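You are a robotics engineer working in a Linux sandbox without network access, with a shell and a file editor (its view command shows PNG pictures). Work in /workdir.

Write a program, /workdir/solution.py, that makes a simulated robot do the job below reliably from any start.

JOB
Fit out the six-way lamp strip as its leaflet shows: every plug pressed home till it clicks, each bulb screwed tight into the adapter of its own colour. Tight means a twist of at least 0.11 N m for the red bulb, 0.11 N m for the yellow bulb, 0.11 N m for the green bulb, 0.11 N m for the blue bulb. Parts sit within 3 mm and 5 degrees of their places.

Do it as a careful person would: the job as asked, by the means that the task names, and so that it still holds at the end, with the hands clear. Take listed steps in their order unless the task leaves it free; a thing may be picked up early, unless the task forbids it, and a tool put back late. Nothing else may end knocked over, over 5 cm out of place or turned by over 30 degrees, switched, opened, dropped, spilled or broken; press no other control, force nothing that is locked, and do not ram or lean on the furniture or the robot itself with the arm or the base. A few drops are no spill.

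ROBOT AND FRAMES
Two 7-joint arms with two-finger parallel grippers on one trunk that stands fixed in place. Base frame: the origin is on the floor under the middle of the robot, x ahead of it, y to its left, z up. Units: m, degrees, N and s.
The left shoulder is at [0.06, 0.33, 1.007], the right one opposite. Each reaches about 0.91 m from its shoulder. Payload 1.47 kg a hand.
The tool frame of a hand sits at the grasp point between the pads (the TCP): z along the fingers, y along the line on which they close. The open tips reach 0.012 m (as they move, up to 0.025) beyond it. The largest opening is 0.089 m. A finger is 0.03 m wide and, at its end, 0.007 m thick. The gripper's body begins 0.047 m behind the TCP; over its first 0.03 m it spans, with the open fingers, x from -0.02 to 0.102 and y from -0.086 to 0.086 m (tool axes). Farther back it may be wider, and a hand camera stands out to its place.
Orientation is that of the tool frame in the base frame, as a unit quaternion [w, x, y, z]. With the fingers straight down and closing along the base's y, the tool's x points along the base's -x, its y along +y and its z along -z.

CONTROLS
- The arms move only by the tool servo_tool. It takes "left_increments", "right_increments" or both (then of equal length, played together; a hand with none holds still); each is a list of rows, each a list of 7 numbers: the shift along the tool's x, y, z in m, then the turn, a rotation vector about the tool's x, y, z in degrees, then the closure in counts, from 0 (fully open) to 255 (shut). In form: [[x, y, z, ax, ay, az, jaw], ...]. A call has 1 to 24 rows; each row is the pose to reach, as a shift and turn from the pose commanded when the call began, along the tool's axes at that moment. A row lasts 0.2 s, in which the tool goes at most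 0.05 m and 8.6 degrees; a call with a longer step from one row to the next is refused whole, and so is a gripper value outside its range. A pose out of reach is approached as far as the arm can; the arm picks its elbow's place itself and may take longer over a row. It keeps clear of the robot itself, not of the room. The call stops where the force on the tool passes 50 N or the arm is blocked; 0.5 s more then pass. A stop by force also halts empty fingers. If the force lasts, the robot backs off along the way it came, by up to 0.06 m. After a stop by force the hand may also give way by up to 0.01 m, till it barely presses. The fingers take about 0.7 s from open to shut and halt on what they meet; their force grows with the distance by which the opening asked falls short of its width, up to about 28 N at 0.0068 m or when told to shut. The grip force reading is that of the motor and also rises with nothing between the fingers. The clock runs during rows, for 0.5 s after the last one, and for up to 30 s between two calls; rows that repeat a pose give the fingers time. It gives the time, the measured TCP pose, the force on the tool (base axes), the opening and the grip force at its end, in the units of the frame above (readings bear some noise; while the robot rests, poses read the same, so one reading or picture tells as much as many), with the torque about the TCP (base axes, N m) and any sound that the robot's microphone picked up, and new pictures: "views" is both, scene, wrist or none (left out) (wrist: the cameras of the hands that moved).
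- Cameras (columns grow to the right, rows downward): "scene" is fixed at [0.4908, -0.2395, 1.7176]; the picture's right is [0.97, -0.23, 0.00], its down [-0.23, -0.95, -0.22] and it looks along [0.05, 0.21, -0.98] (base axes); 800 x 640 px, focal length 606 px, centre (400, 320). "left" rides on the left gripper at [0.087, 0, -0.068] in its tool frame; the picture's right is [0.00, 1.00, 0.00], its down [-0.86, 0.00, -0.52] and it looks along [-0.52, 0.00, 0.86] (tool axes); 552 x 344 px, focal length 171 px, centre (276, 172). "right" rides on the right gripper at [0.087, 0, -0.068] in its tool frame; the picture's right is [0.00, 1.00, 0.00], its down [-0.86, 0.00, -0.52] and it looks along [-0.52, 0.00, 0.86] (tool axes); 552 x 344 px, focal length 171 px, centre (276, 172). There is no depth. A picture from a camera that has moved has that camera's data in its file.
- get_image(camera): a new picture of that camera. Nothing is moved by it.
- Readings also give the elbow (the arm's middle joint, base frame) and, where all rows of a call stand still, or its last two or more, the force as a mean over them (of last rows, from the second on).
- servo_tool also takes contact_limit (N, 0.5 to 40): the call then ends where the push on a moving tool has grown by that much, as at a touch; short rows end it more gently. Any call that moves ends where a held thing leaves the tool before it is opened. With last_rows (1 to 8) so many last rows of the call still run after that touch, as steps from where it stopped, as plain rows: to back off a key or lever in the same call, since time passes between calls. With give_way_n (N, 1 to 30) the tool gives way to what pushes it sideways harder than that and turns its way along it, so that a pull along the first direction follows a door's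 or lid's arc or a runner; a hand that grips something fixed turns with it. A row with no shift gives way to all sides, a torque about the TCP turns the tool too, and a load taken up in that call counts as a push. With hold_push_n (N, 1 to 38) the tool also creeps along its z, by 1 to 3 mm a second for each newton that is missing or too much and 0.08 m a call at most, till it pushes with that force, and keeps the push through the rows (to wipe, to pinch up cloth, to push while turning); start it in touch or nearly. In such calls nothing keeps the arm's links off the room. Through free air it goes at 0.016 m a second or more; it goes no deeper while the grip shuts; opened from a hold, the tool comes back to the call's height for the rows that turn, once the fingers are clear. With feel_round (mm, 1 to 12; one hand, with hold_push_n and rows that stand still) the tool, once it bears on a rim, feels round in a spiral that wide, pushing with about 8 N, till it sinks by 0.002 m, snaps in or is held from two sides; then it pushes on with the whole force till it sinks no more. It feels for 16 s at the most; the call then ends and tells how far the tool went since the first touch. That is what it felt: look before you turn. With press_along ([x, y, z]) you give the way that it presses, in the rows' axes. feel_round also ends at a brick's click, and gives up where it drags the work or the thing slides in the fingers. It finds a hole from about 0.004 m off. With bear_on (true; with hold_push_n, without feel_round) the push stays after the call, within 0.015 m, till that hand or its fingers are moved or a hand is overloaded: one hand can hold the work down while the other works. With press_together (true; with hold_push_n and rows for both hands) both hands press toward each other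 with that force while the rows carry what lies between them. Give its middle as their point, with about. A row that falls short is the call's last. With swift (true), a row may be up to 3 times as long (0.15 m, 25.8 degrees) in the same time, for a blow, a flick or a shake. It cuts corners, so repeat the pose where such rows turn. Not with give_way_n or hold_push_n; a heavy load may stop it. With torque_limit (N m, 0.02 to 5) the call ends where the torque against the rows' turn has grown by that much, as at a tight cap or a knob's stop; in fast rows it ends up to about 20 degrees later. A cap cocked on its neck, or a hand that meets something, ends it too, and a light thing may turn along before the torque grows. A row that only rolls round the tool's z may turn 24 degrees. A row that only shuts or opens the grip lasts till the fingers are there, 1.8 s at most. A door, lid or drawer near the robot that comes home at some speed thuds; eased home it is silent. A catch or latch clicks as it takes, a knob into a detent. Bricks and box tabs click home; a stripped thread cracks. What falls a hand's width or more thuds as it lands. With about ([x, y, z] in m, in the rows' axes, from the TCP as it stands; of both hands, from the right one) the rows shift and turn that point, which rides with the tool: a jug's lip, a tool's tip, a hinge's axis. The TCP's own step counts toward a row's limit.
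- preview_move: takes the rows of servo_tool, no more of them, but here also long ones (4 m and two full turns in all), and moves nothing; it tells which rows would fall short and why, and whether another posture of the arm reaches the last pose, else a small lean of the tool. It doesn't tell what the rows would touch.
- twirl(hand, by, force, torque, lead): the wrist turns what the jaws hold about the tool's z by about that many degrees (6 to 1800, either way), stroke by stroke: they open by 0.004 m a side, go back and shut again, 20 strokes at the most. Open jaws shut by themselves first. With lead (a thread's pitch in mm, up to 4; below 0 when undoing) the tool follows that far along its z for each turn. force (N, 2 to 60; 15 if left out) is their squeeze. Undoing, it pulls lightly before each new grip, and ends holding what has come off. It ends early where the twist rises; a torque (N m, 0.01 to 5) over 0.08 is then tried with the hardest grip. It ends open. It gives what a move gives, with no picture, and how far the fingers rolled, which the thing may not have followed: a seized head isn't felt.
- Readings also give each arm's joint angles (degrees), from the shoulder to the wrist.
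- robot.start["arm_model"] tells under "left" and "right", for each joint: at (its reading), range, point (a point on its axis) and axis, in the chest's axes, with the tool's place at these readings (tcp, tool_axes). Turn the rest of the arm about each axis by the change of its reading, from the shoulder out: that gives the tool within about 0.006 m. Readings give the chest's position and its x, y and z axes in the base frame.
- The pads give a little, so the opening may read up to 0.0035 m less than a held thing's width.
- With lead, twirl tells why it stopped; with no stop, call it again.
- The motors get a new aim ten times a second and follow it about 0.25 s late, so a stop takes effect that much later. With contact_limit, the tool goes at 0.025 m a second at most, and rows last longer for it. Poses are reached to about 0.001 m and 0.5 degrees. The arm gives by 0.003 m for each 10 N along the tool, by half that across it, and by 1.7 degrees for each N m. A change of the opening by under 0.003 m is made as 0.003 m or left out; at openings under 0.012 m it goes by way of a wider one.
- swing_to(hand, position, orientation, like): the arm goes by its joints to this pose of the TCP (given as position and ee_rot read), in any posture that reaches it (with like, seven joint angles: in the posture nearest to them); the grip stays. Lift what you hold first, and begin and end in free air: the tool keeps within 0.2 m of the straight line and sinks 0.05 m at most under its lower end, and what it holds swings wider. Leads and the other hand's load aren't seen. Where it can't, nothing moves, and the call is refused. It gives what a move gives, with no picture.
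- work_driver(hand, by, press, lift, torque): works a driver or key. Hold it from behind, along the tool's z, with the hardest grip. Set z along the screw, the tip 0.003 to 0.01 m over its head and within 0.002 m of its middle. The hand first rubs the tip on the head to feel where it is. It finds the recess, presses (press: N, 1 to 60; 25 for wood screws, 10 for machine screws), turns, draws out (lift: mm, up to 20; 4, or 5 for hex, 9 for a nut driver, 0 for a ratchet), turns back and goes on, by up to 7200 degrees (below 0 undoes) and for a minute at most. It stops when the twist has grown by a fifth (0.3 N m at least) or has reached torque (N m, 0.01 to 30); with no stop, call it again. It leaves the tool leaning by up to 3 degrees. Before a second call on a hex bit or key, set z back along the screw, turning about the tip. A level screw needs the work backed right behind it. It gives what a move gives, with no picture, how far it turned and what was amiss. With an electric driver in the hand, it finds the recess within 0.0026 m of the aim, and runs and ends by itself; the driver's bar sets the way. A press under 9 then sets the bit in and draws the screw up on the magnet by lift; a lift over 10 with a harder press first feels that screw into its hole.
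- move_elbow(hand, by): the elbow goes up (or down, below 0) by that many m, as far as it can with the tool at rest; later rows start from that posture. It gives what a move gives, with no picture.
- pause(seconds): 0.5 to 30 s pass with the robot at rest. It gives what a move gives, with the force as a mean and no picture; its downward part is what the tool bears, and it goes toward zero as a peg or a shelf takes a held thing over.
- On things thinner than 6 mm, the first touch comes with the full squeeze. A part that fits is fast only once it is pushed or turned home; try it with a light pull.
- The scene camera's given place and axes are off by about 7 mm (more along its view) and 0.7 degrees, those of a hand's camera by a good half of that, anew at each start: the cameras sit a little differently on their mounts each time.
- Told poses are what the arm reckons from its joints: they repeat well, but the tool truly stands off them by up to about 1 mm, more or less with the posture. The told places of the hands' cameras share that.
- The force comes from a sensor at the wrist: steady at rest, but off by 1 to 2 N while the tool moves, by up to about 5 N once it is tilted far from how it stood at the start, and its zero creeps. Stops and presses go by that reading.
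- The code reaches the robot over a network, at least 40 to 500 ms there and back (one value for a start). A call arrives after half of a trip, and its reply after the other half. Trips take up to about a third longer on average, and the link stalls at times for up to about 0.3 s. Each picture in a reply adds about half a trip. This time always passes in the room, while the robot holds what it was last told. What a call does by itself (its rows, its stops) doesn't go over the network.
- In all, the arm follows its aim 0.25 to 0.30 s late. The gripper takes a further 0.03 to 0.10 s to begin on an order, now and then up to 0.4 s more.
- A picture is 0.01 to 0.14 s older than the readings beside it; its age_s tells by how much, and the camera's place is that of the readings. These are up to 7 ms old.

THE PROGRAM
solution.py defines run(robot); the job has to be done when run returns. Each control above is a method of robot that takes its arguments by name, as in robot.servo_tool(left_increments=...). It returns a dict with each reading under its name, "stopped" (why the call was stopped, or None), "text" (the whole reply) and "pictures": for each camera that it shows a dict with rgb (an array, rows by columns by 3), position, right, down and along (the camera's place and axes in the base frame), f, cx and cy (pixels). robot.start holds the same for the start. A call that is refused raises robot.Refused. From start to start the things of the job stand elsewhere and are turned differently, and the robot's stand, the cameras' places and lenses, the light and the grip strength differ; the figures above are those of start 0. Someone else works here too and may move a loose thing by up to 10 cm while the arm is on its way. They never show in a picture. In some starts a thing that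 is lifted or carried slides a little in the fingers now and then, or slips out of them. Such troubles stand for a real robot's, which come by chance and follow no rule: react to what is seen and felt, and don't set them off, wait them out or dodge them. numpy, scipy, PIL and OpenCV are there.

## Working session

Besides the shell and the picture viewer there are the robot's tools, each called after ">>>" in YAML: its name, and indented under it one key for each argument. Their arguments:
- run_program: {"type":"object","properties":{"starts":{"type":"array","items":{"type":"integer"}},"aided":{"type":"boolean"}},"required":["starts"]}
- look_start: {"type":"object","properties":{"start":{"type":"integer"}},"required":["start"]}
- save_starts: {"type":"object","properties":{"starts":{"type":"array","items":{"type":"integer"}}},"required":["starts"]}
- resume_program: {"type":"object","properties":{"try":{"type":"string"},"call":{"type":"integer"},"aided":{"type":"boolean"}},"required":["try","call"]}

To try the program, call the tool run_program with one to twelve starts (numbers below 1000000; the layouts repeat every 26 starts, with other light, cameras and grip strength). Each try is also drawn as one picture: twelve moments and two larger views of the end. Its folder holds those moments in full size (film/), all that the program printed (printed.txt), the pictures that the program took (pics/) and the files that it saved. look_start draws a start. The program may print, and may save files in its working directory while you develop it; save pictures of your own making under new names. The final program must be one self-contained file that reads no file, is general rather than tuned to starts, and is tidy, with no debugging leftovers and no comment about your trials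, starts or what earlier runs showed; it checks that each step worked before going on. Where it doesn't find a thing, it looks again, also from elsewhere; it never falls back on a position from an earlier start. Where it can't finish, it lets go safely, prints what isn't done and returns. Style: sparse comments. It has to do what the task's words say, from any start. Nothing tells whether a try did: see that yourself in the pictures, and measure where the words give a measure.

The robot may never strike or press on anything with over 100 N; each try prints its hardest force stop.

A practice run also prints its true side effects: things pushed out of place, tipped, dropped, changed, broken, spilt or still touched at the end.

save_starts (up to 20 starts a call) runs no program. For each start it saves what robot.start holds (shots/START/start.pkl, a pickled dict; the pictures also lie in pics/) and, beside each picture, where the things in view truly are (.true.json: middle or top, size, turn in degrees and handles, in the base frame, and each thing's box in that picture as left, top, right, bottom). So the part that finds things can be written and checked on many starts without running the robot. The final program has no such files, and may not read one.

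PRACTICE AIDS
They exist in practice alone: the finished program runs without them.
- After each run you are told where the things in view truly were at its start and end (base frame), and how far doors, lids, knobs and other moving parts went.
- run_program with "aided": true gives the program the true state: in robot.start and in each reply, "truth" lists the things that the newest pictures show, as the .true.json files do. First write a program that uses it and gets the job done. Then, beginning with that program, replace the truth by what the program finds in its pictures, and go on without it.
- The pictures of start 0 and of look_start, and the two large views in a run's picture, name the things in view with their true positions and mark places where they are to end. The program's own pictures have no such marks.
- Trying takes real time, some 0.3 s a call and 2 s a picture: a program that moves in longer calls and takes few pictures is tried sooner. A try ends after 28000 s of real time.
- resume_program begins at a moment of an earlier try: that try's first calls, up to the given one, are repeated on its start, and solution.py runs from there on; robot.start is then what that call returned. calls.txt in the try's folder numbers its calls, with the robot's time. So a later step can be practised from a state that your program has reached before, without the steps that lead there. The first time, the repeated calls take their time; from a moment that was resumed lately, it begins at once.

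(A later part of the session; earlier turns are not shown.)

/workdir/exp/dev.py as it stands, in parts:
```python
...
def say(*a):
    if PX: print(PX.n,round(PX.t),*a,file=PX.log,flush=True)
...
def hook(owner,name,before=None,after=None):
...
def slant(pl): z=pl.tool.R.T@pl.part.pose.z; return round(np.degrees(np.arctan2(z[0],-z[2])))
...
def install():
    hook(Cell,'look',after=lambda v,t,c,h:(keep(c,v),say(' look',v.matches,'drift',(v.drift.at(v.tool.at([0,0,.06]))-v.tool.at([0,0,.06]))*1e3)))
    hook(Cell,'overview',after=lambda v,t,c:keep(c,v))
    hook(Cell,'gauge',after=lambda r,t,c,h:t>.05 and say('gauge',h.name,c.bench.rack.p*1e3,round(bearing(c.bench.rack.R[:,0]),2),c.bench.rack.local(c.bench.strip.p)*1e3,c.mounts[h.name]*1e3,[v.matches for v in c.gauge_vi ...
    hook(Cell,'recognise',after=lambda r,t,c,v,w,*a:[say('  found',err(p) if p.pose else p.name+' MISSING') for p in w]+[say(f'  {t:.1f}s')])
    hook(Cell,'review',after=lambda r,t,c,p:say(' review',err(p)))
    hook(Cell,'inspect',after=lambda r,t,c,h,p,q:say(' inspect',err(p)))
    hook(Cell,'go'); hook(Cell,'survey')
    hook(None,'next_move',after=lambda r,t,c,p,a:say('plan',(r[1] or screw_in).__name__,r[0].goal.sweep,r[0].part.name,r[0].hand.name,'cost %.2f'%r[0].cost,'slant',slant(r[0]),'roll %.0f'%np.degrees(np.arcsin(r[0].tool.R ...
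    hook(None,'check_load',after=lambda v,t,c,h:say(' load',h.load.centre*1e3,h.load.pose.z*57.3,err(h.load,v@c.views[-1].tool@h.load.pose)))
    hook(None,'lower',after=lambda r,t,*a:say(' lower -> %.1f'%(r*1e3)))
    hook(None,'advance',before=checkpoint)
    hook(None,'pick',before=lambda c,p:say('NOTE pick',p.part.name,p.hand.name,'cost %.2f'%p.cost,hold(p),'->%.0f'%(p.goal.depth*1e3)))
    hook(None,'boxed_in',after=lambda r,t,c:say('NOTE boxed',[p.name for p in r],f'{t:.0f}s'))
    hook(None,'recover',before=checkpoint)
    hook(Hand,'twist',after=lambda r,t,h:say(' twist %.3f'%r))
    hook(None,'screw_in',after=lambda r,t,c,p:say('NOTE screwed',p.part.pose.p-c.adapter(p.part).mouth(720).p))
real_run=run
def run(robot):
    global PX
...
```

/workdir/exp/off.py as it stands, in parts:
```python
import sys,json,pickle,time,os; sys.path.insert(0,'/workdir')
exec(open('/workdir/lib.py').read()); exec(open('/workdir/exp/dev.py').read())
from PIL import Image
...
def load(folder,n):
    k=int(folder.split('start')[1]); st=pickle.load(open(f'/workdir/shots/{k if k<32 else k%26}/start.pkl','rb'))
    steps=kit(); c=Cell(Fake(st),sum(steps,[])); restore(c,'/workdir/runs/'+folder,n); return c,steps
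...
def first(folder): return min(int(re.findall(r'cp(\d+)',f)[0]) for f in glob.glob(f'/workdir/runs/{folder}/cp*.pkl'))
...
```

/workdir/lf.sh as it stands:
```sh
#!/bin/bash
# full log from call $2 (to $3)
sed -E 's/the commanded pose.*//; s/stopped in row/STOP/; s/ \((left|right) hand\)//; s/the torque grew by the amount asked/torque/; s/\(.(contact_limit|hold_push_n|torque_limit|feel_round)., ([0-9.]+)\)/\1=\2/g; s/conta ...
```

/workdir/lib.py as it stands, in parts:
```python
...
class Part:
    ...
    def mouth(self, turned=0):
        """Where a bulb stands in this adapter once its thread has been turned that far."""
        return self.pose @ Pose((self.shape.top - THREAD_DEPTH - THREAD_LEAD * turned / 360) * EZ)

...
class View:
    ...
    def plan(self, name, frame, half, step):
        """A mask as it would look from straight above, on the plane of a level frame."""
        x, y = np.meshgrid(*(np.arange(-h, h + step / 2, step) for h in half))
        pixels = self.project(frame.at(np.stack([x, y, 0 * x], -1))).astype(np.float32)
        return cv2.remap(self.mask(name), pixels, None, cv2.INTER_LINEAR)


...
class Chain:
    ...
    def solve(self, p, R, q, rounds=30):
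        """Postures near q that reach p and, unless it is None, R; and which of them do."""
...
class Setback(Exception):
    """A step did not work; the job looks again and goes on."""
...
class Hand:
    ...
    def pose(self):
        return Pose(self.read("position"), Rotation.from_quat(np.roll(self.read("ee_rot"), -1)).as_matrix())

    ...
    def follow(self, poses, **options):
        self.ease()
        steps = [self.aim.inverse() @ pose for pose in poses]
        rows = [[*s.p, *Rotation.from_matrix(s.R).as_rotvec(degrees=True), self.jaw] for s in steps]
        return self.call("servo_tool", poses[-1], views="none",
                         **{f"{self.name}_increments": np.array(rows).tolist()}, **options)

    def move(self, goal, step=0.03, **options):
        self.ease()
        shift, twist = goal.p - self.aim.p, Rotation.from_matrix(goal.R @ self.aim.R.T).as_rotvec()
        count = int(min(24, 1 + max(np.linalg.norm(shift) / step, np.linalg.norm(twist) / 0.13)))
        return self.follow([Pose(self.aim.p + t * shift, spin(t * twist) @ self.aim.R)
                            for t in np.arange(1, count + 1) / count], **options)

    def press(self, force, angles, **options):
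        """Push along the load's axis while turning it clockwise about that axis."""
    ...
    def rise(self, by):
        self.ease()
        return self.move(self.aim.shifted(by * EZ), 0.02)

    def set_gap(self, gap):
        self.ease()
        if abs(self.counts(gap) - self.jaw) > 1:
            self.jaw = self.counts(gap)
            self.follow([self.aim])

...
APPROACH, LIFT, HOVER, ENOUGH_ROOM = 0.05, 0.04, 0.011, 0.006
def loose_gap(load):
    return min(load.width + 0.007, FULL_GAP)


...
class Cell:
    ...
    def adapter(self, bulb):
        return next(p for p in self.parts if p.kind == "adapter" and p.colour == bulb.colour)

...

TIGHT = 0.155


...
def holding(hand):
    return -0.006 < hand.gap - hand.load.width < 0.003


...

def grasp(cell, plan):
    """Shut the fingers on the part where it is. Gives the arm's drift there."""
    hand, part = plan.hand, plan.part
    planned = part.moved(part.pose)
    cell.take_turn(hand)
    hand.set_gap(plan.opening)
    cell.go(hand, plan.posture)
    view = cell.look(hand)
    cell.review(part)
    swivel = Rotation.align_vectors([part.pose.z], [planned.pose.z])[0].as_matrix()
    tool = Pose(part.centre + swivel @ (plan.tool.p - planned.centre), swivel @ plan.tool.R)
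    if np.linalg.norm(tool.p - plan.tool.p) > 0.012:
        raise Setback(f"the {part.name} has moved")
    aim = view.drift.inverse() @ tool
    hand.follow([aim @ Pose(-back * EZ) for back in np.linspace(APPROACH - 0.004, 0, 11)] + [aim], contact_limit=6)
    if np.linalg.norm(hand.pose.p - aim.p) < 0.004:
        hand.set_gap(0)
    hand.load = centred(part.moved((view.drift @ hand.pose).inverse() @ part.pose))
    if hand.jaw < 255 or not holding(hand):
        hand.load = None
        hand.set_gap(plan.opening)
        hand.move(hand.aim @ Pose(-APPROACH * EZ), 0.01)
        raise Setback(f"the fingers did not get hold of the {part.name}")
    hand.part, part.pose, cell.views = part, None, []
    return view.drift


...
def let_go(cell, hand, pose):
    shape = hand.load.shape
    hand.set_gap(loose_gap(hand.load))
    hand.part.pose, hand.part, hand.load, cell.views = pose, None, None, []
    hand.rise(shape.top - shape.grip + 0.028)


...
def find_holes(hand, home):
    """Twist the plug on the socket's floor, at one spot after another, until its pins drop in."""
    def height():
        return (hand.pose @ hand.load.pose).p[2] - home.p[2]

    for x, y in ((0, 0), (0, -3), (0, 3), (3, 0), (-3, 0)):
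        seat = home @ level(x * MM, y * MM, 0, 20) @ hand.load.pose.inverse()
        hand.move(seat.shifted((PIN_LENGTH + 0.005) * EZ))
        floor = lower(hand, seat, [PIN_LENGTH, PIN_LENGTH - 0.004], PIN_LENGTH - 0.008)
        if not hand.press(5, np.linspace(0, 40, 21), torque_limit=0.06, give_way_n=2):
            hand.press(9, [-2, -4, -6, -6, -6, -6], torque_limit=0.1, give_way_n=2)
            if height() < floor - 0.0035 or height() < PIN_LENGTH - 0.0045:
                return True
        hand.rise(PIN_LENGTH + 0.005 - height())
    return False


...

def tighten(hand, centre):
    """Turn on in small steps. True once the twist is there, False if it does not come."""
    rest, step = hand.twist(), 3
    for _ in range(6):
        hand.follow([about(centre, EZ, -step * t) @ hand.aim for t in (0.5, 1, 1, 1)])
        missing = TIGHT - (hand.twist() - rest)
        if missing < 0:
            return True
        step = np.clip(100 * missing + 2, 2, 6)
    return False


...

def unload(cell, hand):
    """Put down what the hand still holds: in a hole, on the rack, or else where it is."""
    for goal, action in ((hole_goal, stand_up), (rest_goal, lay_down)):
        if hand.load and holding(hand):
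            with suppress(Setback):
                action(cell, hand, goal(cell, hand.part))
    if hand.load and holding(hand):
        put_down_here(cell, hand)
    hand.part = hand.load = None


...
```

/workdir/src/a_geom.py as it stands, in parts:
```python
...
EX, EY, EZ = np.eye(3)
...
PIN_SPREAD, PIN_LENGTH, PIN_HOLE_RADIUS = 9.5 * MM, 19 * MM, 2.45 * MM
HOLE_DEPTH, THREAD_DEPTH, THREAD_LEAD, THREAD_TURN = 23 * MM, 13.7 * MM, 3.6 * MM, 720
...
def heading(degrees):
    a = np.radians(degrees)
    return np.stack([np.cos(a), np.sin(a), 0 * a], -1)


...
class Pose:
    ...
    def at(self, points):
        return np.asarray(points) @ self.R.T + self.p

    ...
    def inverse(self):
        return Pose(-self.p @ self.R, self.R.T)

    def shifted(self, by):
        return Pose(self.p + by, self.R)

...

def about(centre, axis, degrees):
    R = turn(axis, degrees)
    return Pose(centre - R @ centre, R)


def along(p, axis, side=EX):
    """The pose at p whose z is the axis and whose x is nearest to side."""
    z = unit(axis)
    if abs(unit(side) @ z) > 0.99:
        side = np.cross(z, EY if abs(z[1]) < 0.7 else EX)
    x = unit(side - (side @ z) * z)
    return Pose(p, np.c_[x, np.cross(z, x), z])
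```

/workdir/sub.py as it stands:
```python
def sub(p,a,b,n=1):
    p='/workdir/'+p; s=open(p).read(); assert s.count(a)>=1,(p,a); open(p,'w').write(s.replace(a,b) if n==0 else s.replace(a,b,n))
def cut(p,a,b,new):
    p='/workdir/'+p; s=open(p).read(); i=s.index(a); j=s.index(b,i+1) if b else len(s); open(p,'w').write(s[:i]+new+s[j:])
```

```bash
cd /workdir && cat src/b_solids.py src/d_parts.py
```

```text
# ---------------------------------------------------------------- solids

class Box:
    def __init__(self, frame, low, high):
        low, high = np.minimum(low, high), np.maximum(low, high)
        self.pose, self.half = frame @ Pose((low + high) / 2), (high - low) / 2
        self.centre, self.size = self.pose.p, np.linalg.norm(self.half)
        self.extent = np.abs(self.pose.R) @ self.half

    def distance(self, points):
        d = np.abs(self.pose.local(points)) - self.half
        return np.linalg.norm(np.maximum(d, 0), axis=-1) + np.minimum(d.max(-1), 0)

    def skin(self, step):
        points = grid(*(np.linspace(-1, 1, int(np.ceil(2 * h / step)) + 1) for h in self.half))
        return self.pose.at(points[np.abs(points).max(1) == 1] * self.half)


def arc(h, half_height, radius, first, last, steps, paint):
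    return [(h + half_height * np.sin(a), radius * np.cos(a), paint)
            for a in np.radians(np.linspace(first, last, steps))]


class Shape:
    """A turned body. Its profile lists (height, radius, paint of the face that follows), in mm."""

    def __init__(self, profile, waist, holds, radius, pins):
        self.corners = np.array([c[:2] for c in profile]) * MM
        self.paints = [c[2] for c in profile[:-1]]
        self.holds, self.radius, self.pins = np.array(holds) * MM, radius * MM, pins
        self.grip, self.waist = self.holds[0], np.array(waist) * MM
        self.top = self.corners[:, 0].max()
        self.foot = -PIN_LENGTH if pins else 0.0
        rings = []
        for i, (a, b) in enumerate(zip(self.corners, self.corners[1:])):
            dh, dr = unit(b - a)
            for t in np.linspace(0, 1, 1 + int(np.ceil(np.linalg.norm(b - a) / (3 * MM)))):
                rings.append([*(a + t * (b - a)), -dr, dh, i])
        h, r, nh, nr, face = np.array(rings).T
        self.face = face.astype(int)
        self.ring_paint = np.array(self.paints)[self.face]
        self.out = heading(np.arange(48) * 7.5)
        self.points = r[:, None, None] * self.out + h[:, None, None] * EZ
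        self.normals = nr[:, None, None] * self.out + nh[:, None, None] * EZ
        self.ends = np.vstack([*self.points, *[PIN_SPREAD * self.out - PIN_LENGTH * EZ] * pins])
        self.table = self._distance_table()

    def _distance_table(self):
        h, r = np.mgrid[-60:140:0.5, 0:80:0.5] * MM
        spot = np.stack([h, r], -1)
        pieces = list(zip(self.corners, self.corners[1:]))
        table, crossings = np.full(h.shape, np.inf), np.zeros(h.shape, int)
        for a, b in pieces:
            t = np.clip((spot - a) @ (b - a) / ((b - a) @ (b - a)), 0, 1)
            table = np.minimum(table, np.linalg.norm(spot - a - t[..., None] * (b - a), axis=-1))
            if a[0] != b[0]:
                wall = a[1] + (h - a[0]) * (b[1] - a[1]) / (b[0] - a[0])
                crossings += ((a[0] > h) != (b[0] > h)) & (wall > r)
        return np.where(crossings % 2, -table, table)

    def distance(self, points):
        h, r = points[..., 2] / MM, np.hypot(points[..., 0], points[..., 1]) / MM
        i, j = np.clip(h, -60, 139), np.minimum(r, 79)
        return self.table[np.rint(2 * i + 120).astype(int), np.rint(2 * j).astype(int)] + np.hypot(h - i, r - j) * MM

    def outline(self, eye):
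        """Edges seen from eye (own frame): points, normals of their planes of sight, paints within."""
        P, N, paint = self.points, self.normals, np.repeat(self.ring_paint[:, None], 48, 1)
        facing = dot(N, unit(eye - P))
        found = []
        for shift in ((0, -1), (-1, 0)):
            P2, N2, facing2, paint2 = (np.roll(a, shift, (0, 1)) for a in (P, N, facing, paint))
            rim = (facing * facing2 < 0) & (np.hypot(P[..., 0], P[..., 1]) > 3 * MM)
            if shift[0]:
                joint = (np.diff(self.face, append=self.face[-1]) > 0)[:, None]
                rim &= joint
                seam = joint & (paint != paint2) & (facing > 0.1) & (facing2 > 0.1)
                seam &= (paint == "colour") | (paint2 == "colour")
                tangent = np.broadcast_to(np.cross(EZ, self.out), P.shape)[seam]
                away = np.where(paint[seam] == "colour", 1, -1)[:, None]
                found.append((P[seam], away * unit(np.cross(eye - P[seam], tangent)),
                              np.full(seam.sum(), "colour")))
            t = (facing[rim] / (facing[rim] - facing2[rim]))[:, None]
            found.append((P[rim] + t * (P2[rim] - P[rim]), unit(N[rim] + t * (N2[rim] - N[rim])),
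                          np.where(facing[rim] > 0, paint[rim], paint2[rim])))
        points, normals, paints = (np.concatenate(a) for a in zip(*found))
        keep = np.unique(np.rint(points / (2.5 * MM)), axis=0, return_index=True)[1]
        return points[keep], normals[keep], paints[keep]


SHAPES = {
    "night light": Shape([(0, 0, "pale"), (0, 18, "pale"), (19, 18, "pale"), (19, 23.1, "pale")]
                         + [(h, r, "colour") for h, r in ((39, 23.1), (43, 22.5), (46.2, 21), (48.9, 18.5),
                                                          (51.1, 15.2), (52.7, 11), (53.7, 6.1), (54, 0))],
                         waist=(20, 40), holds=(30, 35), radius=23.5, pins=True),
    "adapter": Shape([(0, 0, "dark"), (0, 18, "dark"), (20, 18, "colour"), (20, 20.5, "colour"),
                      (62, 20.5, "colour"), (62, 14.5, "bore"), (40, 14.5, "bore"), (40, 0, "bore")],
                     waist=(20, 62), holds=(42, 50), radius=20.5, pins=True),
    "bulb": Shape([(0, 0, "bore"), (0, 6, "bore"), (4.8, 12.3, "pale"), (23, 12.8, "colour"), (36.5, 15.2, "colour")]
                  + arc(53.5, 22.2, 22.2, -42, 90, 13, "colour"), waist=(52, 55), holds=(53.5,), radius=22.5, pins=False),
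}


class Part:
    """A part of the kit. Its pose has z from foot to top and, for a plug, x from pin to pin."""

    def __init__(self, kind, colour, pose=None):
        self.kind, self.colour, self.shape, self.pose = kind, colour, SHAPES[kind], pose
        self.name = kind if kind == "night light" else f"{colour} {kind}"
        self.size, self.extent = 0.06, np.full(3, 0.052)
        self.score, self.tries, self.rests = 0.0, 0, 0
        self.inspected = self.pins_known = False

    def moved(self, pose):
        return Part(self.kind, self.colour, pose)

    @property
    def centre(self):
        return self.pose.at(self.shape.grip * EZ)

    @property
    def tip(self):
        return self.pose.at(self.shape.foot * EZ)

    @property
    def upright(self):
        return self.pose.z[2] > 0.9

    @property
    def endwise(self):
        """For a part posed in the tool frame: whether the jaws close on its ends."""
        return abs(self.pose.z[1]) > 0.7

    @property
    def span(self):
        """For a part posed in the tool frame: where along y the two pads meet it."""
        if not self.endwise:
            return self.centre[1] + np.array([-1, 1]) * self.shape.radius
        y = self.pose.at(self.shape.ends)[:, 1]
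        return np.array([y.min(), y.max()])

    @property
    def width(self):
        return float(np.round(np.ptp(self.span), 4))

    def mouth(self, turned=0):
        """Where a bulb stands in this adapter once its thread has been turned that far."""
        return self.pose @ Pose((self.shape.top - THREAD_DEPTH - THREAD_LEAD * turned / 360) * EZ)

    def distance(self, points):
        return self.shape.distance(self.pose.local(points))

    def pin_boxes(self):
        return [Box(self.pose, np.array([-0.0105, -0.0105, -PIN_LENGTH]), np.array([0.0105, 0.0105, 0]))] * self.shape.pins


def tip_reach(gap):
    return 0.012 - 0.042 + np.sqrt(0.055 ** 2 - (0.0355 - (0.0888 - gap) / 2) ** 2)


def gripper_boxes(tool, gap, with_camera=True):
    g, tip = gap / 2 / MM, tip_reach(gap) / MM
    spans = [((-26, -54, -90), (26, 54, -45)), ((-36, -52, -155), (36, 52, -90)),
             ((-59, -26, -121), (-33, 26, -81)), ((-38, -57, -186), (38, 38, -155))]
    spans += [((36, -6, -130), (72, 6, -92)), ((70, -15, -100), (105, 15, -48))] * with_camera
    fingers = [((-15.5, g, tip - 45), (15.5, g + 8, tip)), ((-9, g + 8, tip - 45), (9, g + 15.5, tip - 12)),
               ((-11, g, tip - 58), (11, g + 21, tip - 38)), ((-11, g - 8, tip - 68), (11, g + 35, tip - 52)),
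               ((-7, 40, -80), (7, 60 + 0.6 * g, tip - 64))]
    spans += [(np.multiply(a, [1, s, 1]), np.multiply(b, [1, s, 1])) for s in (-1, 1) for a, b in fingers]
    return [Box(tool, np.multiply(a, MM), np.multiply(b, MM)) for a, b in spans]


def clearance(points, padding, solids, most):
    """For each row of padded points, the distance to the nearest solid, up to most."""
    flat = points.reshape(-1, 3)
    x, y, z = np.ascontiguousarray(flat.T)
    reach = most + np.max(padding)
    distance, low, high = np.full(len(flat), reach), flat.min(0), flat.max(0)
    for solid in solids:
        a, b = solid.centre - solid.extent - reach, solid.centre + solid.extent + reach
        if (a < high).all() and (b > low).all():
            near = np.flatnonzero((z < b[2]) & (x > a[0]) & (x < b[0]) & (y > a[1]) & (y < b[1]))
            distance[near] = np.minimum(distance[near], solid.distance(flat[near]))
    return np.minimum((distance.reshape(points.shape[:-1]) - padding).min(-1), most)


def shortfall(room, wanted):
    return np.maximum(1 - room / wanted, 0) ** 2


class Body:
    """Points on a gripper, and on what it holds, in the tool frame."""

    def __init__(self, gap, load=None, fine=False):
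        boxes = gripper_boxes(Pose(np.zeros(3)), gap)
        tips = [box.centre[2] > -0.025 for box in boxes]
        skins = [box.skin(0.007 if tip and fine else 0.02) for box, tip in zip(boxes, tips)]
        pads = [0 if tip else 3 * MM for tip in tips]
        if load:
            skins += [load.pose.at(load.shape.points[::2, ::6].reshape(-1, 3)), *(p.skin(0.02) for p in load.pin_boxes())]
        self.points = np.concatenate(skins)
        self.padding = np.concatenate([np.full(len(s), pad) for s, pad in zip(skins, pads + [0, 0])])

    def room(self, p, R, solids, most):
        return clearance(self.points @ np.transpose(R, (0, 2, 1)) + np.asarray(p)[:, None], self.padding, solids, most)


@lru_cache
def gripper(gap, fine=True):
    return Body(gap, fine=fine)


class Bench:
    """The fixed things, placed by the rack and the strip."""

    def __init__(self, rack, strip):
        self.rack, self.strip = rack, strip

    @property
    def table(self):
        return self.rack.p[2] - RACK_HEIGHT

    def fixtures(self):
        rack, strip = RACK_HALF, STRIP_HALF
        return [Box(self.rack, np.r_[-rack, -RACK_HEIGHT], np.r_[rack, 0]),
                Box(self.strip, np.r_[-strip, -STRIP_HEIGHT], np.r_[strip, 0])]

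    def surroundings(self):
        """Table, the strip's board, the leaflets, the wall and the next kit, each with room to spare."""
        table = self.rack @ Pose(-RACK_HEIGHT * EZ)
        spans = [((-700, -500, -300), (900, 600, 0)), ((-226, 134, 0), (226, 226, 6.5)), ((-900, 410, 0), (900, 700, 900)),
                 ((297, -18, 0), (363, 192, 26)), ((317, 2, 0), (343, 87, 139)), ((300, 115, 0), (360, 175, 94)),
                 ((398, -75, 0), (900, 230, 60))]
        leaning = table @ Pose([0, 0.222, 0], turn(EX, -24))
        return ([Box(table, np.multiply(a, MM), np.multiply(b, MM)) for a, b in spans]
                + [Box(leaning, np.array([-0.25, 0, 0]), np.array([0.9, 0.15, 0.3]))])

    def burial(self, points):
        """How deep the deepest of the points lies within the table, the rack or the strip."""
        depth = self.table - points[:, 2]
        for box, frame, wells, radius in zip(self.fixtures(), (self.rack, self.strip), (HOLES, SOCKETS),
                                             (HOLE_RADIUS, SOCKET_RADIUS)):
            beside = np.linalg.norm(frame.local(points)[:, None, :2] - wells[:, :2], axis=2).min(1) - radius
            depth = np.maximum(depth, np.minimum(-box.distance(points), beside))
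        return depth.max()

    def edges(self):
        """Rims of holes and sockets: points, tangents, the way from dark to bright, and on which fixture."""
        rims = []
        pins = [s + k * PIN_SPREAD * heading(SOCKET_TURN) - SOCKET_DEPTH * EZ for s in SOCKETS for k in (-1, 1)]
        for frame, which, centres, radius, count in ((self.rack, 0, HOLES, HOLE_RADIUS, 20),
                                                     (self.strip, 1, SOCKETS, SOCKET_RADIUS, 24),
                                                     (self.strip, 1, pins, PIN_HOLE_RADIUS, 6)):
            out = heading(np.arange(count) * 360 / count)
            rims += [(frame.at(c + radius * out), out @ frame.R.T, np.full(count, which)) for c in centres]
        out = np.array([EX, -EX] + 3 * [EY] + 3 * [-EY])
        spots = out * np.r_[SLOT_HALF, 0] + np.outer([0, 0, -8, 0, 8, -8, 0, 8], EX) * MM
        rims += [(self.rack.at(c + spots), out @ self.rack.R.T, np.zeros(8, int)) for c in SLOTS]
        points, out, which = (np.concatenate(a) for a in zip(*rims))
        return points, np.cross(EZ, out), out, which
def stencil(view, part):
    """The part as it would show: masks of its colour, its foot and a margin round the colour, and their corner."""
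    shape = part.shape
    pixels = view.project(part.pose.at(shape.points[:, ::2]))
    scale = view.f / max(view.pose.local(part.centre)[2], 0.02)
    margin = int(np.ceil(0.004 * scale))
    corner = np.floor(pixels.min((0, 1))).astype(int) - margin - 1
    size = np.ceil(pixels.max((0, 1))).astype(int) + margin + 2 - corner
    if size.max() > 400:
        return None
    eye = part.pose.local(view.pose.p)
    canvas = np.zeros(size[::-1], np.uint8)
    faces = [i for i, paint in enumerate(shape.paints) if paint != "bore"]
    for i in sorted(faces, key=lambda i: -abs(shape.corners[i:i + 2, 0].mean() - eye[2])):
        hull = cv2.convexHull(np.rint(8 * (pixels[shape.face == i].reshape(-1, 2) - corner)).astype(np.int32))
        cv2.fillConvexPoly(canvas, hull, 1 if shape.paints[i] == "colour" else 2, shift=3)
    if part.kind == "adapter" and eye[2] > shape.top:
        mouth = pixels[shape.ring_paint == "bore"][0]
        cv2.fillConvexPoly(canvas, np.rint(8 * (mouth - corner)).astype(np.int32), 3, shift=3)
    colour = canvas == 1
    disc = cv2.getStructuringElement(cv2.MORPH_ELLIPSE, (2 * margin + 1,) * 2)
    around = (cv2.dilate(colour.astype(np.uint8), disc) > 0) & ~colour
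    if part.colour == "yellow":
        around &= canvas != 3
    return colour, canvas == 2, around, corner


def cutout(image, corner, size):
    return cv2.warpAffine(image, np.float32([[1, 0, -corner[0]], [0, 1, -corner[1]]]), tuple(map(int, size)),
                          flags=cv2.INTER_NEAREST)


def likeness(view, part, slide=0.0):
    """How well the picture shows the part (1 at best), and its pose after sliding it level by up to slide."""
    drawn = stencil(view, part)
    if drawn is None or drawn[0].sum() < 20:
        return -1.0, part.pose
    colour, foot, around, corner = drawn
    reach = int(round(slide * view.f / view.pose.local(part.centre)[2]))
    window = (corner - reach, np.array(colour.shape[::-1]) + 2 * reach)
    tint, body = (cutout(view.mask(name), *window) for name in (part.colour, part.shape.paints[2 * (part.kind == "bulb")]))
    share = {"night light": 0.4, "adapter": 0.25, "bulb": 0.0}[part.kind] * min(1, 3 * foot.sum() / colour.sum())
    weights = (1 - share) * (1.5 * colour / colour.sum() - 0.8 * around / around.sum())
    score = cv2.matchTemplate(tint, weights.astype(np.float32), cv2.TM_CCORR) - 0.5 * (1 - share)
    if part.colour == "lilac":
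        glare = np.minimum(cutout(view.glare, *window), 1 - tint)
        score += cv2.matchTemplate(glare, (0.6 * (1 - share) * colour / colour.sum()).astype(np.float32), cv2.TM_CCORR)
    if share:
        score += cv2.matchTemplate(body, (share * foot / foot.sum()).astype(np.float32), cv2.TM_CCORR)
    _, best, _, at = cv2.minMaxLoc(score)
    spot = view.cast(view.project(part.centre) + np.array(at) - reach, part.centre[2])
    return best, part.pose.shifted(spot - part.centre)


def part_edges(view, part, solids, reach):
    points, normals, paints = part.shape.outline(part.pose.local(view.pose.p))
    points, normals = part.pose.at(points), normals @ part.pose.R.T
    seen = view.sees(points, [part, *solids], reach + 2) & (paints != "bore")
    cues = np.where((paints == "colour")[:, None], COLOURS[part.colour][0], 0)
    gain, offset, found = view.edges(points[seen], normals[seen], cues[seen], reach)
    return points[seen], gain, offset, found, paints[seen]


def fit_part(views, part, spread, solids=(), reaches=(4, 3, 2, 1.5), axes=None):
    """Fit a part to its edges. spread: how far it may shift and turn about its grip point, along axes."""
    start = pivot = Pose(part.centre, np.eye(3) if axes is None else axes)
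    inside, spread = pivot.inverse() @ part.pose, np.array(spread, float)
    state = np.zeros(6)
    for reach in reaches:
        fitted = part.moved(pivot @ inside)
        points, gain, offset, found, paints = (
            np.concatenate(a) for a in zip(*(part_edges(v, fitted, solids, reach) for v in views)))
        if found.sum() < 12:
            break
        rows = twist_rows(points[found], gain[found], Pose(pivot.p, start.R))
        noise = np.where(paints[found] == "colour", 1.0, 1.6)
        state += robust_solve(rows, offset[found], np.diag(1 / spread), -state / spread, max(0.5, reach / 4), noise)
        pivot = start.nudged(state)
    fitted = part.moved(pivot @ inside)
    fitted.score = (found & (np.abs(offset) < 1)).sum() / max(len(found), 30)
    return fitted


def laid(part, centre, yaw):
    axis = unit(heading(yaw) + (0.21 * EZ if part.kind == "bulb" else 0))
    return part.moved(along(centre - part.shape.grip * axis, axis, np.cross(EZ, axis)))


def blobs(view, part, height):
    """Pixels amid patches of the part's colour that are large enough."""
    mask = (view.mask(part.colour) > 0.5).astype(np.uint8)
    cv2.drawContours(mask, cv2.findContours(mask, cv2.RETR_EXTERNAL, cv2.CHAIN_APPROX_SIMPLE)[0], -1, 1, -1)
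    depth = cv2.distanceTransform(mask, cv2.DIST_L2, 5)
    for _ in range(14):
        _, inner, _, pixel = cv2.minMaxLoc(depth)
        scale = view.f / max(view.pose.local(view.cast(pixel, height))[2], 0.02)
        cv2.circle(depth, pixel, int(min(max(1.6 * inner, 0.028 * scale), 200)), 0, -1)
        if inner >= 2 and inner / scale > (0.003 if part.colour == "lilac" else 0.011):
            yield pixel


def candidates(view, part, bench, solids, sites, near=None):
    """Likely places of a part in a picture, best first: lying or standing anywhere, or at one of the sites."""
    shape, guesses, solids = part.shape, [], [*bench.fixtures(), *solids]
    floors = ((bench.table, None), (bench.rack.p[2], solids[0]), (bench.strip.p[2], solids[1]))

    def possible(spot, holder=None, height=0):
        x, y, _ = bench.rack.local(spot)
        return (abs(x) < 0.42 and -0.16 < y < 0.27 and (near is None or np.linalg.norm((spot - near)[:2]) < 0.05)
                and min(s.distance(spot) for s in solids) > 0.006
                and (not holder or holder.distance(spot - height * EZ) < 0.004))

    for pixel, (floor, holder) in product(blobs(view, part, bench.table + shape.radius), floors):
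        spot = view.cast(pixel, floor + shape.radius)
        if possible(spot, holder, shape.radius) and view.sees(spot[None] + shape.radius * EZ, solids)[0]:
            back = 0.015 if part.kind == "night light" else 0
            tries = [likeness(view, laid(part, spot - back * heading(yaw), yaw), 0.014) for yaw in range(0, 360, 15)]
            scores = np.array([t[0] for t in tries])
            peaks = (scores >= np.roll(scores, 1)) & (scores > np.roll(scores, -1))
            guesses += [tries[i] for i in np.flatnonzero(peaks & (scores > max(0.3, scores.max() - 0.2)))]
        height = shape.top - 0.015
        spot = view.cast(pixel, floor + height)
        if possible(spot, holder, height) and (holder or not shape.pins):
            guesses.append(likeness(view, part.moved(Pose(spot - height * EZ)), 0.014))
    guesses += [likeness(view, part.moved(site), 0.002) for site in sites if possible(site.at(shape.grip * EZ))]
    guesses = [(score - misfit(part.moved(pose), bench) / 2, pose) for score, pose in guesses if score > 0.3]
    guesses = distinct([part.moved(pose) for _, pose in sorted(guesses, key=lambda g: -g[0])], 5)[:12]
    return distinct(sorted((refine([view], guess, bench, solids) for guess in guesses), key=lambda p: -p.score), 3)[:6]


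def distinct(parts, per_spot):
    """The first few at each spot, leaving out repeats."""
    kept = []
    for part in parts:
        near = [p for p in kept if np.linalg.norm(p.centre - part.centre) < 0.035]
        if len(near) < per_spot and not any(same_place(p.pose, part.pose) for p in near):
            kept.append(part)
    return kept


def same_place(first, second):
    return np.linalg.norm(first.p - second.p) < 0.006 and first.z @ second.z > 0.98


def misfit(part, bench):
    return 0.3 * ramp(bench.burial(part.pose.at(part.shape.points[::2, ::4].reshape(-1, 3))), 0.003, 0.012)


def refine(views, part, bench, solids):
    """Fit a resting part to several pictures and judge how well they bear it out."""
    axis = EZ if part.upright else laid(part, part.centre, bearing(part.pose.z)).pose.z
    rested = part.moved(along(part.centre - part.shape.grip * axis, axis, part.pose.R[:, 0]))
    shift, yaw = ([0.004, 0.004, 0.0002], 1e-4) if part.upright else ([0.02, 0.02, 0.002], 0.5)
    best = fit_part(views, rested, [*shift, 0.012, 0.012, yaw], solids)
    if best.score < 0.6:
        leaning = fit_part(views, part, [0.01, 0.01, 0.01, 0.2, 0.2, yaw], solids, (6, 4, 3, 2, 1.5))
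        if leaning.score - 3 * misfit(leaning, bench) > best.score + 0.15:
            best = leaning
    weights = [ramp(in_sight(view, best, solids), 0.5, 0.9) for view in views]
    looks = np.average([0.3, *(likeness(view, best)[0] for view in views)], weights=[0.02, *weights])
    best.score = 0.65 * looks + 0.35 * best.score - misfit(best, bench)
    if best.shape.pins and not best.upright:
        best.score += 0.2 * (pin_turn(views, best, solids)[1] - 0.3)
    return best


def is_there(view, part, solids):
    return likeness(view, part)[0] > 0.3 or fit_part([view], part, [1e-4] * 6, solids, reaches=(1.5,)).score > 0.33


def fit_load(view, load):
    """A held part as the picture shows it, in the tool frame. It may have slid or swivelled between the pads."""
    tool = view.drift @ view.tool
    wobble = 0.03 if load.kind == "bulb" else 0.004

    def shifted(x, z, by):
        pose = about(load.centre, EY, by) @ load.pose
        return load.moved(tool @ pose.shifted(np.array([x, 0, z])))

    def judge(guess):
        return 0.5 * max(likeness(view, guess)[0], 0) - 5 * np.linalg.norm(tool.local(guess.centre) - load.centre)

    def fit(guess, swivel=0.08):
        found = fit_part([view], guess, [0.003, 0.0003, 0.003, wobble, swivel, wobble], (), (8, 6, 4, 3, 2, 1.5), tool.R)
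        found.rank = found.score + judge(found)
        return found

    best = fit(shifted(0, 0, 0), 0.02)
    if best.score < 0.55 or load.kind == "bulb":
        slides = [0] if best.score > 0.55 else np.arange(-0.024, 0.025, 0.006)
        pad = tool.at(grid([-0.012, 0, 0.012], [view.gap / 2], tip_reach(view.gap) - np.arange(0, 0.03, 0.006)))
        guesses = [shifted(*change) for change in grid(slides, slides, np.arange(-84, 85, 12))]
        guesses = sorted((g for g in guesses if g.distance(pad).min() < 0.002), key=judge)
        other = max(map(fit, [best, *guesses[-6:]]), key=lambda found: found.rank)
        best = other if other.rank > best.rank + (0.06 if load.kind == "bulb" else 0.15) else best
    best.pose = tool.inverse() @ best.pose
    return best


def in_sight(view, part, solids):
    """The share of the part's coloured side that nothing hides from the camera."""
    rings = part.shape.ring_paint == "colour"
    points, normals = (a[rings][:, ::4].reshape(-1, 3) for a in (part.shape.points, part.shape.normals))
    facing = dot(normals, part.pose.local(view.pose.p) - points) > 0
    return view.sees(part.pose.at(points[facing]), solids).sum() / max(facing.sum(), 1)


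def pin_turn(views, part, solids=()):
    """Turn a plug's pose so that its x runs from pin to pin; also gives how clearly the pins show."""
    turns = np.arange(0, 180, 3.0)
    heights = -np.linspace(0.15, 0.85, 6) * PIN_LENGTH
    spots = (PIN_SPREAD * np.array([1, -1])[:, None, None] * heading(turns)[:, None, None] + heights[:, None] * EZ)
    points = part.pose.at(spots.reshape(-1, 3))
    total, count = np.zeros(len(turns)), np.zeros(len(turns))
    for view in views:
        across = unit(np.cross(part.pose.z, view.pose.p - points))
        light = view.sample(view.rgb, view.project(points[:, None] + np.arange(-4, 4.1)[:, None] * MM * across[:, None]))
        light = light.min(2)
        core, left, right = light[:, 3:6].mean(1), light[:, :2].mean(1), light[:, 7:].mean(1)
        ridge = np.maximum(core - np.maximum(left, right), 0.5 * (np.minimum(left, right) - core))
        seen = view.sees(points, [part, *solids]).reshape(len(turns), -1)
        total += (np.tanh(np.maximum(ridge, 0) / 40).reshape(len(turns), -1) * seen).sum(1)
        count += seen.sum(1)
    score = total / (count + 4)
    best = score.argmax()
    near = np.abs(wrap(turns - turns[best], 180)) < 25
    weight = np.maximum(score - 0.75 * score[best], 0) * near + 1e-9 * near
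    angle = turns[best] + (weight @ wrap(turns - turns[best], 180)) / weight.sum()
    return part.pose @ level(0, 0, 0, angle), score[best]
```

```bash
cd /workdir && cp -r src tmp/src_031 && W=150 ./lf.sh 031_start70 563 610 | tail -52
```

```text
578 1151 twist -0.063
579 1152.1 r servo 4 [743.7 48. 873.7] g 44.0 F [-2.0,-1.0,0.0] T [0.32,-0.14,-0.04] 
579 1152 twist -0.049
580 1153.5 r servo 4 [743.2 48.3 873.7] g 44.0 F [-1.2,-1.5,-0.1] T [0.3,-0.15,-0.01] 
580 1154 twist -0.010
581 1154.9 r servo 4 [742.4 48.7 873.8] g 44.0 F [-1.3,-1.1,0.1] T [0.38,-0.07,0.02] 
581 1155 twist 0.018
582 1156.3 r servo 4 [741.6 49.2 873.8] g 44.0 F [-1.2,-1.5,0.3] T [0.31,-0.11,0.03] 
582 1156 twist 0.031
583 1157.7 r servo 4 [741.3 49.5 873.7] g 44.0 F [-1.2,-1.9,0.4] T [0.25,-0.16,0.04] 
583 1158 twist 0.045
584 1158.8 r servo 1 [741.2 49.6 873.8] g 52.8 F [-1.3,-2.0,0.2] T [0.26,-0.17,0.04] 
585 1160.8 r servo 5 [744.1 47.6 873.3] g 52.8 F [-1.2,-1.5,-0.7] T [0.24,-0.15,-0.07] 
586 1162.3 r servo 1 [744.3 47.2 873.1] g 44.0 F [-1.3,-1.4,-0.3] T [0.2,-0.15,-0.07] 
587 1164.9 r servo 14 push=3 tl=0.06 [740.6 49.8 872.7] g 44.0 F [-0.7,-2.1,1.0] T [0.25,-0.18,0.05] STOP 8: torque; 
588 1165.9 r servo 1 [740.6 49.8 872.6] g 52.5 F [-1.0,-2.1,0.2] T [0.27,-0.13,0.09] 
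589 1167.7 r servo 6 [744.1 47.3 872.3] g 52.5 F [-1.3,-1.6,0.1] T [0.2,-0.15,-0.07] 
590 1169.2 r servo 1 [744.1 47.7 873.4] g 44.0 F [-1.2,-1.7,-0.1] T [0.21,-0.14,-0.07] 
590 1169 twist -0.075
591 1170.7 r servo 4 [743.8 47.8 873.4] g 44.0 F [-0.8,-1.4,-0.2] T [0.2,-0.14,-0.05] 
591 1171 twist -0.052
592 1172.0 r servo 4 [743.2 47.7 873.3] g 44.0 F [-1.6,-1.4,0.0] T [0.29,-0.15,-0.03] 
592 1172 twist -0.035
593 1173.5 r servo 4 [742.5 48. 873.1] g 44.0 F [-1.1,-2.1,0.1] T [0.28,-0.12,0.01] 
593 1174 twist 0.012
594 1174.8 r servo 4 [742. 48.7 873.2] g 44.0 F [-1.0,-2.3,0.0] T [0.3,-0.15,0.03] 
594 1175 twist 0.035
595 1176.2 r servo 4 [741.5 49. 873.2] g 44.0 F [-1.2,-2.0,0.2] T [0.26,-0.14,0.03] 
595 1176 twist 0.034
596 1177.7 r servo 4 [740.8 49.2 873.1] g 44.0 F [-0.5,-1.5,0.4] T [0.28,-0.15,0.07] 
596 1178 twist 0.076
597 1178.7 r servo 1 [740.8 49.2 873.1] g 52.8 F [-1.0,-2.1,0.3] T [0.26,-0.12,0.07] 
598 1180.3 r servo 5 [744.4 47.7 872.3] g 52.8 F [-1.2,-1.6,0.0] T [0.21,-0.15,-0.06] 
599 1181.8 r servo 1 [744.4 47.5 872.5] g 43.5 F [-1.5,-1.7,-0.2] T [0.22,-0.18,-0.08] 
600 1184.0 r servo 14 push=3 tl=0.06 [741.6 48.8 872.1] g 43.5 F [-0.5,-1.6,1.8] T [0.31,-0.17,0.04] STOP 6: torque; 
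601 1185.0 r servo 1 [741.6 48.8 871.9] g 52.5 F [-1.2,-2.2,0.3] T [0.27,-0.15,0.05] 
602 1186.6 r servo 5 [744.2 47.4 872.3] g 52.5 F [-1.1,-1.5,-0.1] T [0.2,-0.14,-0.06] 
603 1188.1 r servo 1 [744.3 47.2 872.5] g 44.5 F [-1.2,-1.8,0.0] T [0.22,-0.15,-0.06] 
603 1188 twist -0.066
604 1189.5 r servo 4 [744. 47.3 872.5] g 44.5 F [-1.1,-1.6,-0.1] T [0.21,-0.15,-0.06] 
604 1190 twist -0.065
605 1190.9 r servo 4 [743.4 47.5 872.4] g 44.5 F [-0.8,-1.2,0.1] T [0.23,-0.22,-0.04] 
605 1191 twist -0.043
606 1192.3 r servo 4 [742.9 47.7 872.4] g 44.5 F [-1.6,-1.4,0.3] T [0.19,-0.19,-0.04] 
606 1192 twist -0.046
607 1193.7 r servo 4 [742. 48.4 872.2] g 44.5 F [-0.4,-2.3,0.0] T [0.22,-0.26,0.0] 
607 1194 twist 0.006
608 1195.2 r servo 4 [741.8 49. 872. ] g 44.5 F [0.5,-2.6,0.2] T [0.19,-0.32,0.03] 
608 1195 twist 0.044
609 1196.5 r servo 4 [741. 49.2 872.3] g 44.5 F [0.2,-3.4,0.4] T [0.14,-0.31,0.06] 
609 1196 twist 0.079
610 1197.7 r servo 1 [740.2 50. 872.8] g 52.8 F [-1.2,-2.1,0.3] T [0.26,-0.14,0.05] 
```

```bash
cd /workdir && python3 - <<'EOF'
from sub import *
sub('src/a_geom.py','''def about(centre, axis, degrees):''','''def clockwise(first, last):
    """The turn from one pose to another, seen from above."""
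    return -Rotation.from_matrix(last.R @ first.R.T).as_rotvec(degrees=True)[2]


def about(centre, axis, degrees):''')
sub('src/b_solids.py','''self.score, self.tries, self.rests = 0.0, 0, 0
        self.inspected = self.pins_known = False''','''self.score, self.tries, self.rests, self.turned = 0.0, 0, 0, 0.0
        self.inspected = self.pins_known = self.stuck = False''')
sub('src/i_handling.py','''TIGHT = 0.155
''','''# The twist to aim for and the least to accept; both leave room for the sensor's noise above the 0.11 N m asked.
TIGHT, TIGHT_ENOUGH = 0.175, 0.14
''')
sub('src/i_handling.py','''    grasp(cell, plan)
    hand.rise(LIFT)
''','''    grasp(cell, plan)
    plan.part.turned, plan.part.stuck = 0.0, False
    hand.rise(LIFT)
''')
cut('src/i_handling.py','''        if not hand.press(5, np.linspace(0, 40, 21)''','''        hand.rise(PIN_LENGTH + 0.005 - height())''','''        for limit in (0.06, 0.08, 0.1):
            angles = np.arange(0, max(41 - clockwise(seat, hand.pose), 3), 2)[:24]
            free = hand.press(5, angles, torque_limit=limit, give_way_n=2)
            if not free or height() < floor - 0.0025:
                hand.press(9, [-2, -4, -6, -6, -6, -6], torque_limit=0.1, give_way_n=2)
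                if height() < floor - 0.0035 or height() < PIN_LENGTH - 0.0045:
                    return True
            if free:
                break
''')
cut('src/i_handling.py','''def tighten(hand, centre):''','''def unload(cell, hand):''','''class Turner:
    """Turns a standing bulb stroke by stroke. What the wrist reads at no twist changes as the hand
    goes round, so that reading is noted whenever the jaws are open."""

    def __init__(self, hand, sweep):
        self.hand, self.sweep, self.middle = hand, sweep, hand.pose
        self.centre = self.middle.at(hand.load.centre)
        self.idle = [(0.0, hand.twist())]

    @property
    def angle(self):
        return clockwise(self.middle, self.hand.pose)

    def zero(self, angles):
        noted, twists = np.transpose(self.idle)
        known = heading(noted) + EZ
        return (heading(angles) + EZ) @ np.linalg.solve(known.T @ known + 0.003 * np.eye(3), known.T @ twists)

    def twist(self):
        return self.hand.twist() - self.zero(self.angle)

    def release(self):
        """Open the jaws. Gives the twist that they bore."""
        held = self.hand.twist()
        self.hand.set_gap(loose_gap(self.hand.load))
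        self.idle.append((self.angle, self.hand.twist()))
        return held - (self.hand.twist() + self.zero(self.angle)) / 2

    def go_round(self, angle, sunk):
        self.hand.move((about(self.centre, EZ, -angle) @ self.middle).shifted(-sunk * EZ))
        self.idle.append((self.angle, self.hand.twist()))

    def run_down(self, push):
        """Turn to the end of the stroke. False if the bulb resists before."""
        for _ in range(6):
            left = self.sweep - self.angle
            if left < 3:
                break
            angles = np.linspace(0, left, 1 + int(np.ceil(left / 6.5)))[1:]
            wander = self.zero(self.angle + angles) - self.zero(self.angle)
            count = max(2, np.cumprod(np.abs(wander) < 0.04).sum())
            limit = 0.06 + max(wander[:count].max(), 0)
            if not self.hand.press(push, angles[:count], torque_limit=limit, give_way_n=2) or self.twist() > 0.06:
                return False
        return True

    def tighten(self):
        """Turn on in small steps until the twist is there. False if the bulb still runs freely."""
        step = 3
        while self.angle < self.sweep and self.twist() < TIGHT:
            poses = [about(self.centre, EZ, -step * t) @ self.hand.aim for t in (0.5, 1, 1, 1)]
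            if not self.hand.follow(poses) or self.angle > 36 - self.sweep and self.twist() < 0.04:
                break
            step = np.clip(100 * (TIGHT - self.twist()) + 1.5, 2, 6)
        return self.twist() > 0.04


def screw_in(cell, plan):
    hand, part, sweep = plan.hand, plan.part, plan.goal.sweep
    drift = grasp(cell, plan)
    stand = along(hand.pose.at(hand.load.centre) - part.shape.grip * EZ, EZ)
    hand.load.pose = hand.pose.inverse() @ stand
    turner, at_first, resists, twist = Turner(hand, sweep), part.turned, False, 0

    def sunk():
        return THREAD_LEAD * max(min(part.turned, THREAD_TURN) - at_first, 0) / 360

    try:
        turner.release()
        turner.go_round(sweep, 0)
        for _ in range(8 + int(0.6 * THREAD_TURN / sweep)):
            turner.go_round(-sweep, sunk())
            hand.set_gap(0)
            if not holding(hand):
                break
            resists = turner.tighten() if resists else not turner.run_down(3 + 3 * min(part.tries, 2))
            part.turned += turner.angle + sweep
            twist = turner.release()
            if twist > TIGHT_ENOUGH or part.turned > at_first + 1.5 * THREAD_TURN:
                break
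    finally:
        let_go(cell, hand, drift @ stand.shifted(-sunk() * EZ))
    if twist <= TIGHT_ENOUGH:
        raise Setback(f"the {part.name} does not get tight")
    if part.turned < 0.8 * THREAD_TURN and not part.stuck:
        part.stuck = True
        raise Setback(f"the {part.name} got stiff too early")
    cell.fitted.append(part)


''')
sub('exp/dev.py',"""say('NOTE screwed',p.part.pose.p-c.adapter(p.part).mouth(720).p))""","""say('NOTE screwed',p.part.name,round(p.part.turned),'sw',p.goal.sweep,'sl',SL[0],(p.part.pose.p-c.adapter(p.part).mouth(720).p)*1e3),before=lambda c,p:SL.__setitem__(0,slant(p)))
    hook(Turner,'release',after=lambda r,t,s:say(' NOTE bore %.3f'%r if r>.1 else ' bore %.3f'%r,'at %.0f'%s.angle))""")
sub('exp/dev.py',"""    hook(Hand,'twist',after=lambda r,t,h:say(' twist %.3f'%r))\n""","""    hook(Turner,'tighten',after=lambda r,t,s:say(' tighten',r,'%.3f'%s.twist()))\n    hook(Turner,'run_down',after=lambda r,t,s,p:say(' run_down',r,'%.3f'%s.twist()))\n""")
sub('exp/dev.py',"real_run=run","SL=[0]\nreal_run=run")
sub('exp/dev.py',"(r[1] or screw_in).__name__","(r[1].__name__ if r[1] else 'screw')")
EOF
cat > exp/e40.py <<'EOF'
RESUME=('031_start70',563)
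EOF
grep -n "checkpoint" runs/031_start70/log.txt | tail -3; python3 build.py exp/dev.py exp/e40.py && python3 -m pyflakes lib.py 2>/dev/null | head
```

```text
770:527 1063 == checkpoint
800:546 1095 == checkpoint
828:563 1122 == checkpoint
```

>>> resume_program:
  try: "031_start70"
  call: 563
  aided: true

```text
start 70: the program ran to its end; ended at 1248 s after 86 calls; force stops 0; side effects: none; picture: runs/032_start70/film.png
truly, at the start (base frame, m): dome night light middle [0.497, 0.202, 0.754], turned 150.0 degrees; dome night light middle [0.425, 0.259, 0.754], turned -112.0 degrees; red bulb adapter middle [0.397, -0.005, 0.75], turned 135.0 degrees; yellow bulb adapter middle [0.684, 0.007, 0.75], turned 109.0 degrees; green bulb adapter middle [0.706, -0.136, 0.75], turned -89.0 degrees; blue bulb adapter middle [0.605, -0.148, 0.777], turned -163.0 degrees; red bulb middle [0.462, -0.079, 0.749], turned 110.0 degrees; yellow bulb middle [0.547, 0.15, 0.749], turned -176.0 degrees; green bulb middle [0.612, 0.063, 0.749], turned -65.0 degrees; blue bulb middle [0.729, -0.066, 0.749], turned -148.0 degrees; stand post middle [0.75, -0.184, 0.8], turned -45.0 degrees; lamp strip leaflet middle [0.755, 0.256, 0.863], turned -45.0 degrees; stopper rod middle [0.791, -0.143, 0.806], turned -45.0 degrees
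truly, at the end (base frame, m): dome night light middle [0.567, 0.228, 0.794], turned 146.0 degrees; dome night light middle [0.701, 0.098, 0.781], turned 180.0 degrees; red bulb adapter middle [0.521, 0.279, 0.785], turned 180.0 degrees; yellow bulb adapter middle [0.611, 0.189, 0.785], turned 180.0 degrees; green bulb adapter middle [0.656, 0.144, 0.785], turned 0.0 degrees; blue bulb adapter middle [0.746, 0.053, 0.785], turned 180.0 degrees; red bulb middle [0.521, 0.28, 0.841], turned 173.0 degrees; yellow bulb middle [0.612, 0.189, 0.841], turned -115.0 degrees; green bulb middle [0.657, 0.144, 0.841], turned -126.0 degrees; blue bulb middle [0.746, 0.053, 0.841], turned -162.0 degrees; bean hopper middle [0.841, -0.092, 0.778], turned -45.0 degrees; stopper rod middle [0.791, -0.143, 0.806], turned -45.0 degrees; lamp strip leaflet middle [0.755, 0.256, 0.863], turned -45.0 degrees; stand post middle [0.75, -0.184, 0.8], turned -45.0 degrees; spacer sleeve middle [0.764, -0.29, 0.745], turned -45.0 degrees; stand base middle [0.979, -0.216, 0.741], turned -45.0 degrees
```

```bash
cd /workdir && export PYTHONPATH=$PYTHONPATH:exp OMP_NUM_THREADS=1; cat exp/pv.py | head -30; python3 exp/pv.py 031_start33:28,32
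```

```text
# usage: pv.py folder:n[,n..] ...  -> tmp/a.png with believed outlines
from off import *
ims=[]
for a in sys.argv[1:]:
    f,ns=a.split(':'); ns=[int(x) for x in ns.split(',')]
    st=pickle.load(open('/workdir/shots/0/start.pkl','rb')); lens=Hand(Fake(st),'left',st).lens
    for r in pics(f):
        if r['n'] in ns:
            S=unplain(r['state']); v=View(r['pic'],r['cam'],S['mounts'][r['cam']],lens.inverse() if r['cam']!='scene' else None,r['gap'])
            parts=[p.moved(x[0]) for p,x in zip(sum(kit(),[]),S['parts']) if x[0]]
            if v.tool:
                fit_bench([v],S['bench'],S['mounts'],parts,reaches=(4,3,2,1.5,1.5),free='arm')
                L=S['hands'][r['cam']=='right'][2]
                if L: parts.append(Part(L[0],L[1],v.drift@v.tool@L[2]))
            im=np.array(r['pic']['rgb']).copy(); k=1.4 if v.tool else 1; im=cv2.resize(im,None,fx=k,fy=k,interpolation=cv2.INTER_CUBIC)
            for p in parts:
                pts=p.pose.at(p.shape.outline(p.pose.local(v.pose.p))[0])
                if p.shape.pins: pts=np.vstack([pts,p.pose.at([[s*PIN_SPREAD,0,-h] for s in(-1,1) for h in(.004,.011,.018)])])
                for q in (v.project(pts)+.5)*k-.5:
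                    if np.abs(q).max()<3000: cv2.circle(im,tuple(np.rint(q).astype(int).tolist()),0,(255,0,255),-1)
            cv2.putText(im,f'{f} {r["n"]}',(5,15),0,.5,(255,255,0)); ims.append(im)
Image.fromarray(mont(ims,min(2,len(ims)))).save('/workdir/tmp/a.png')
```

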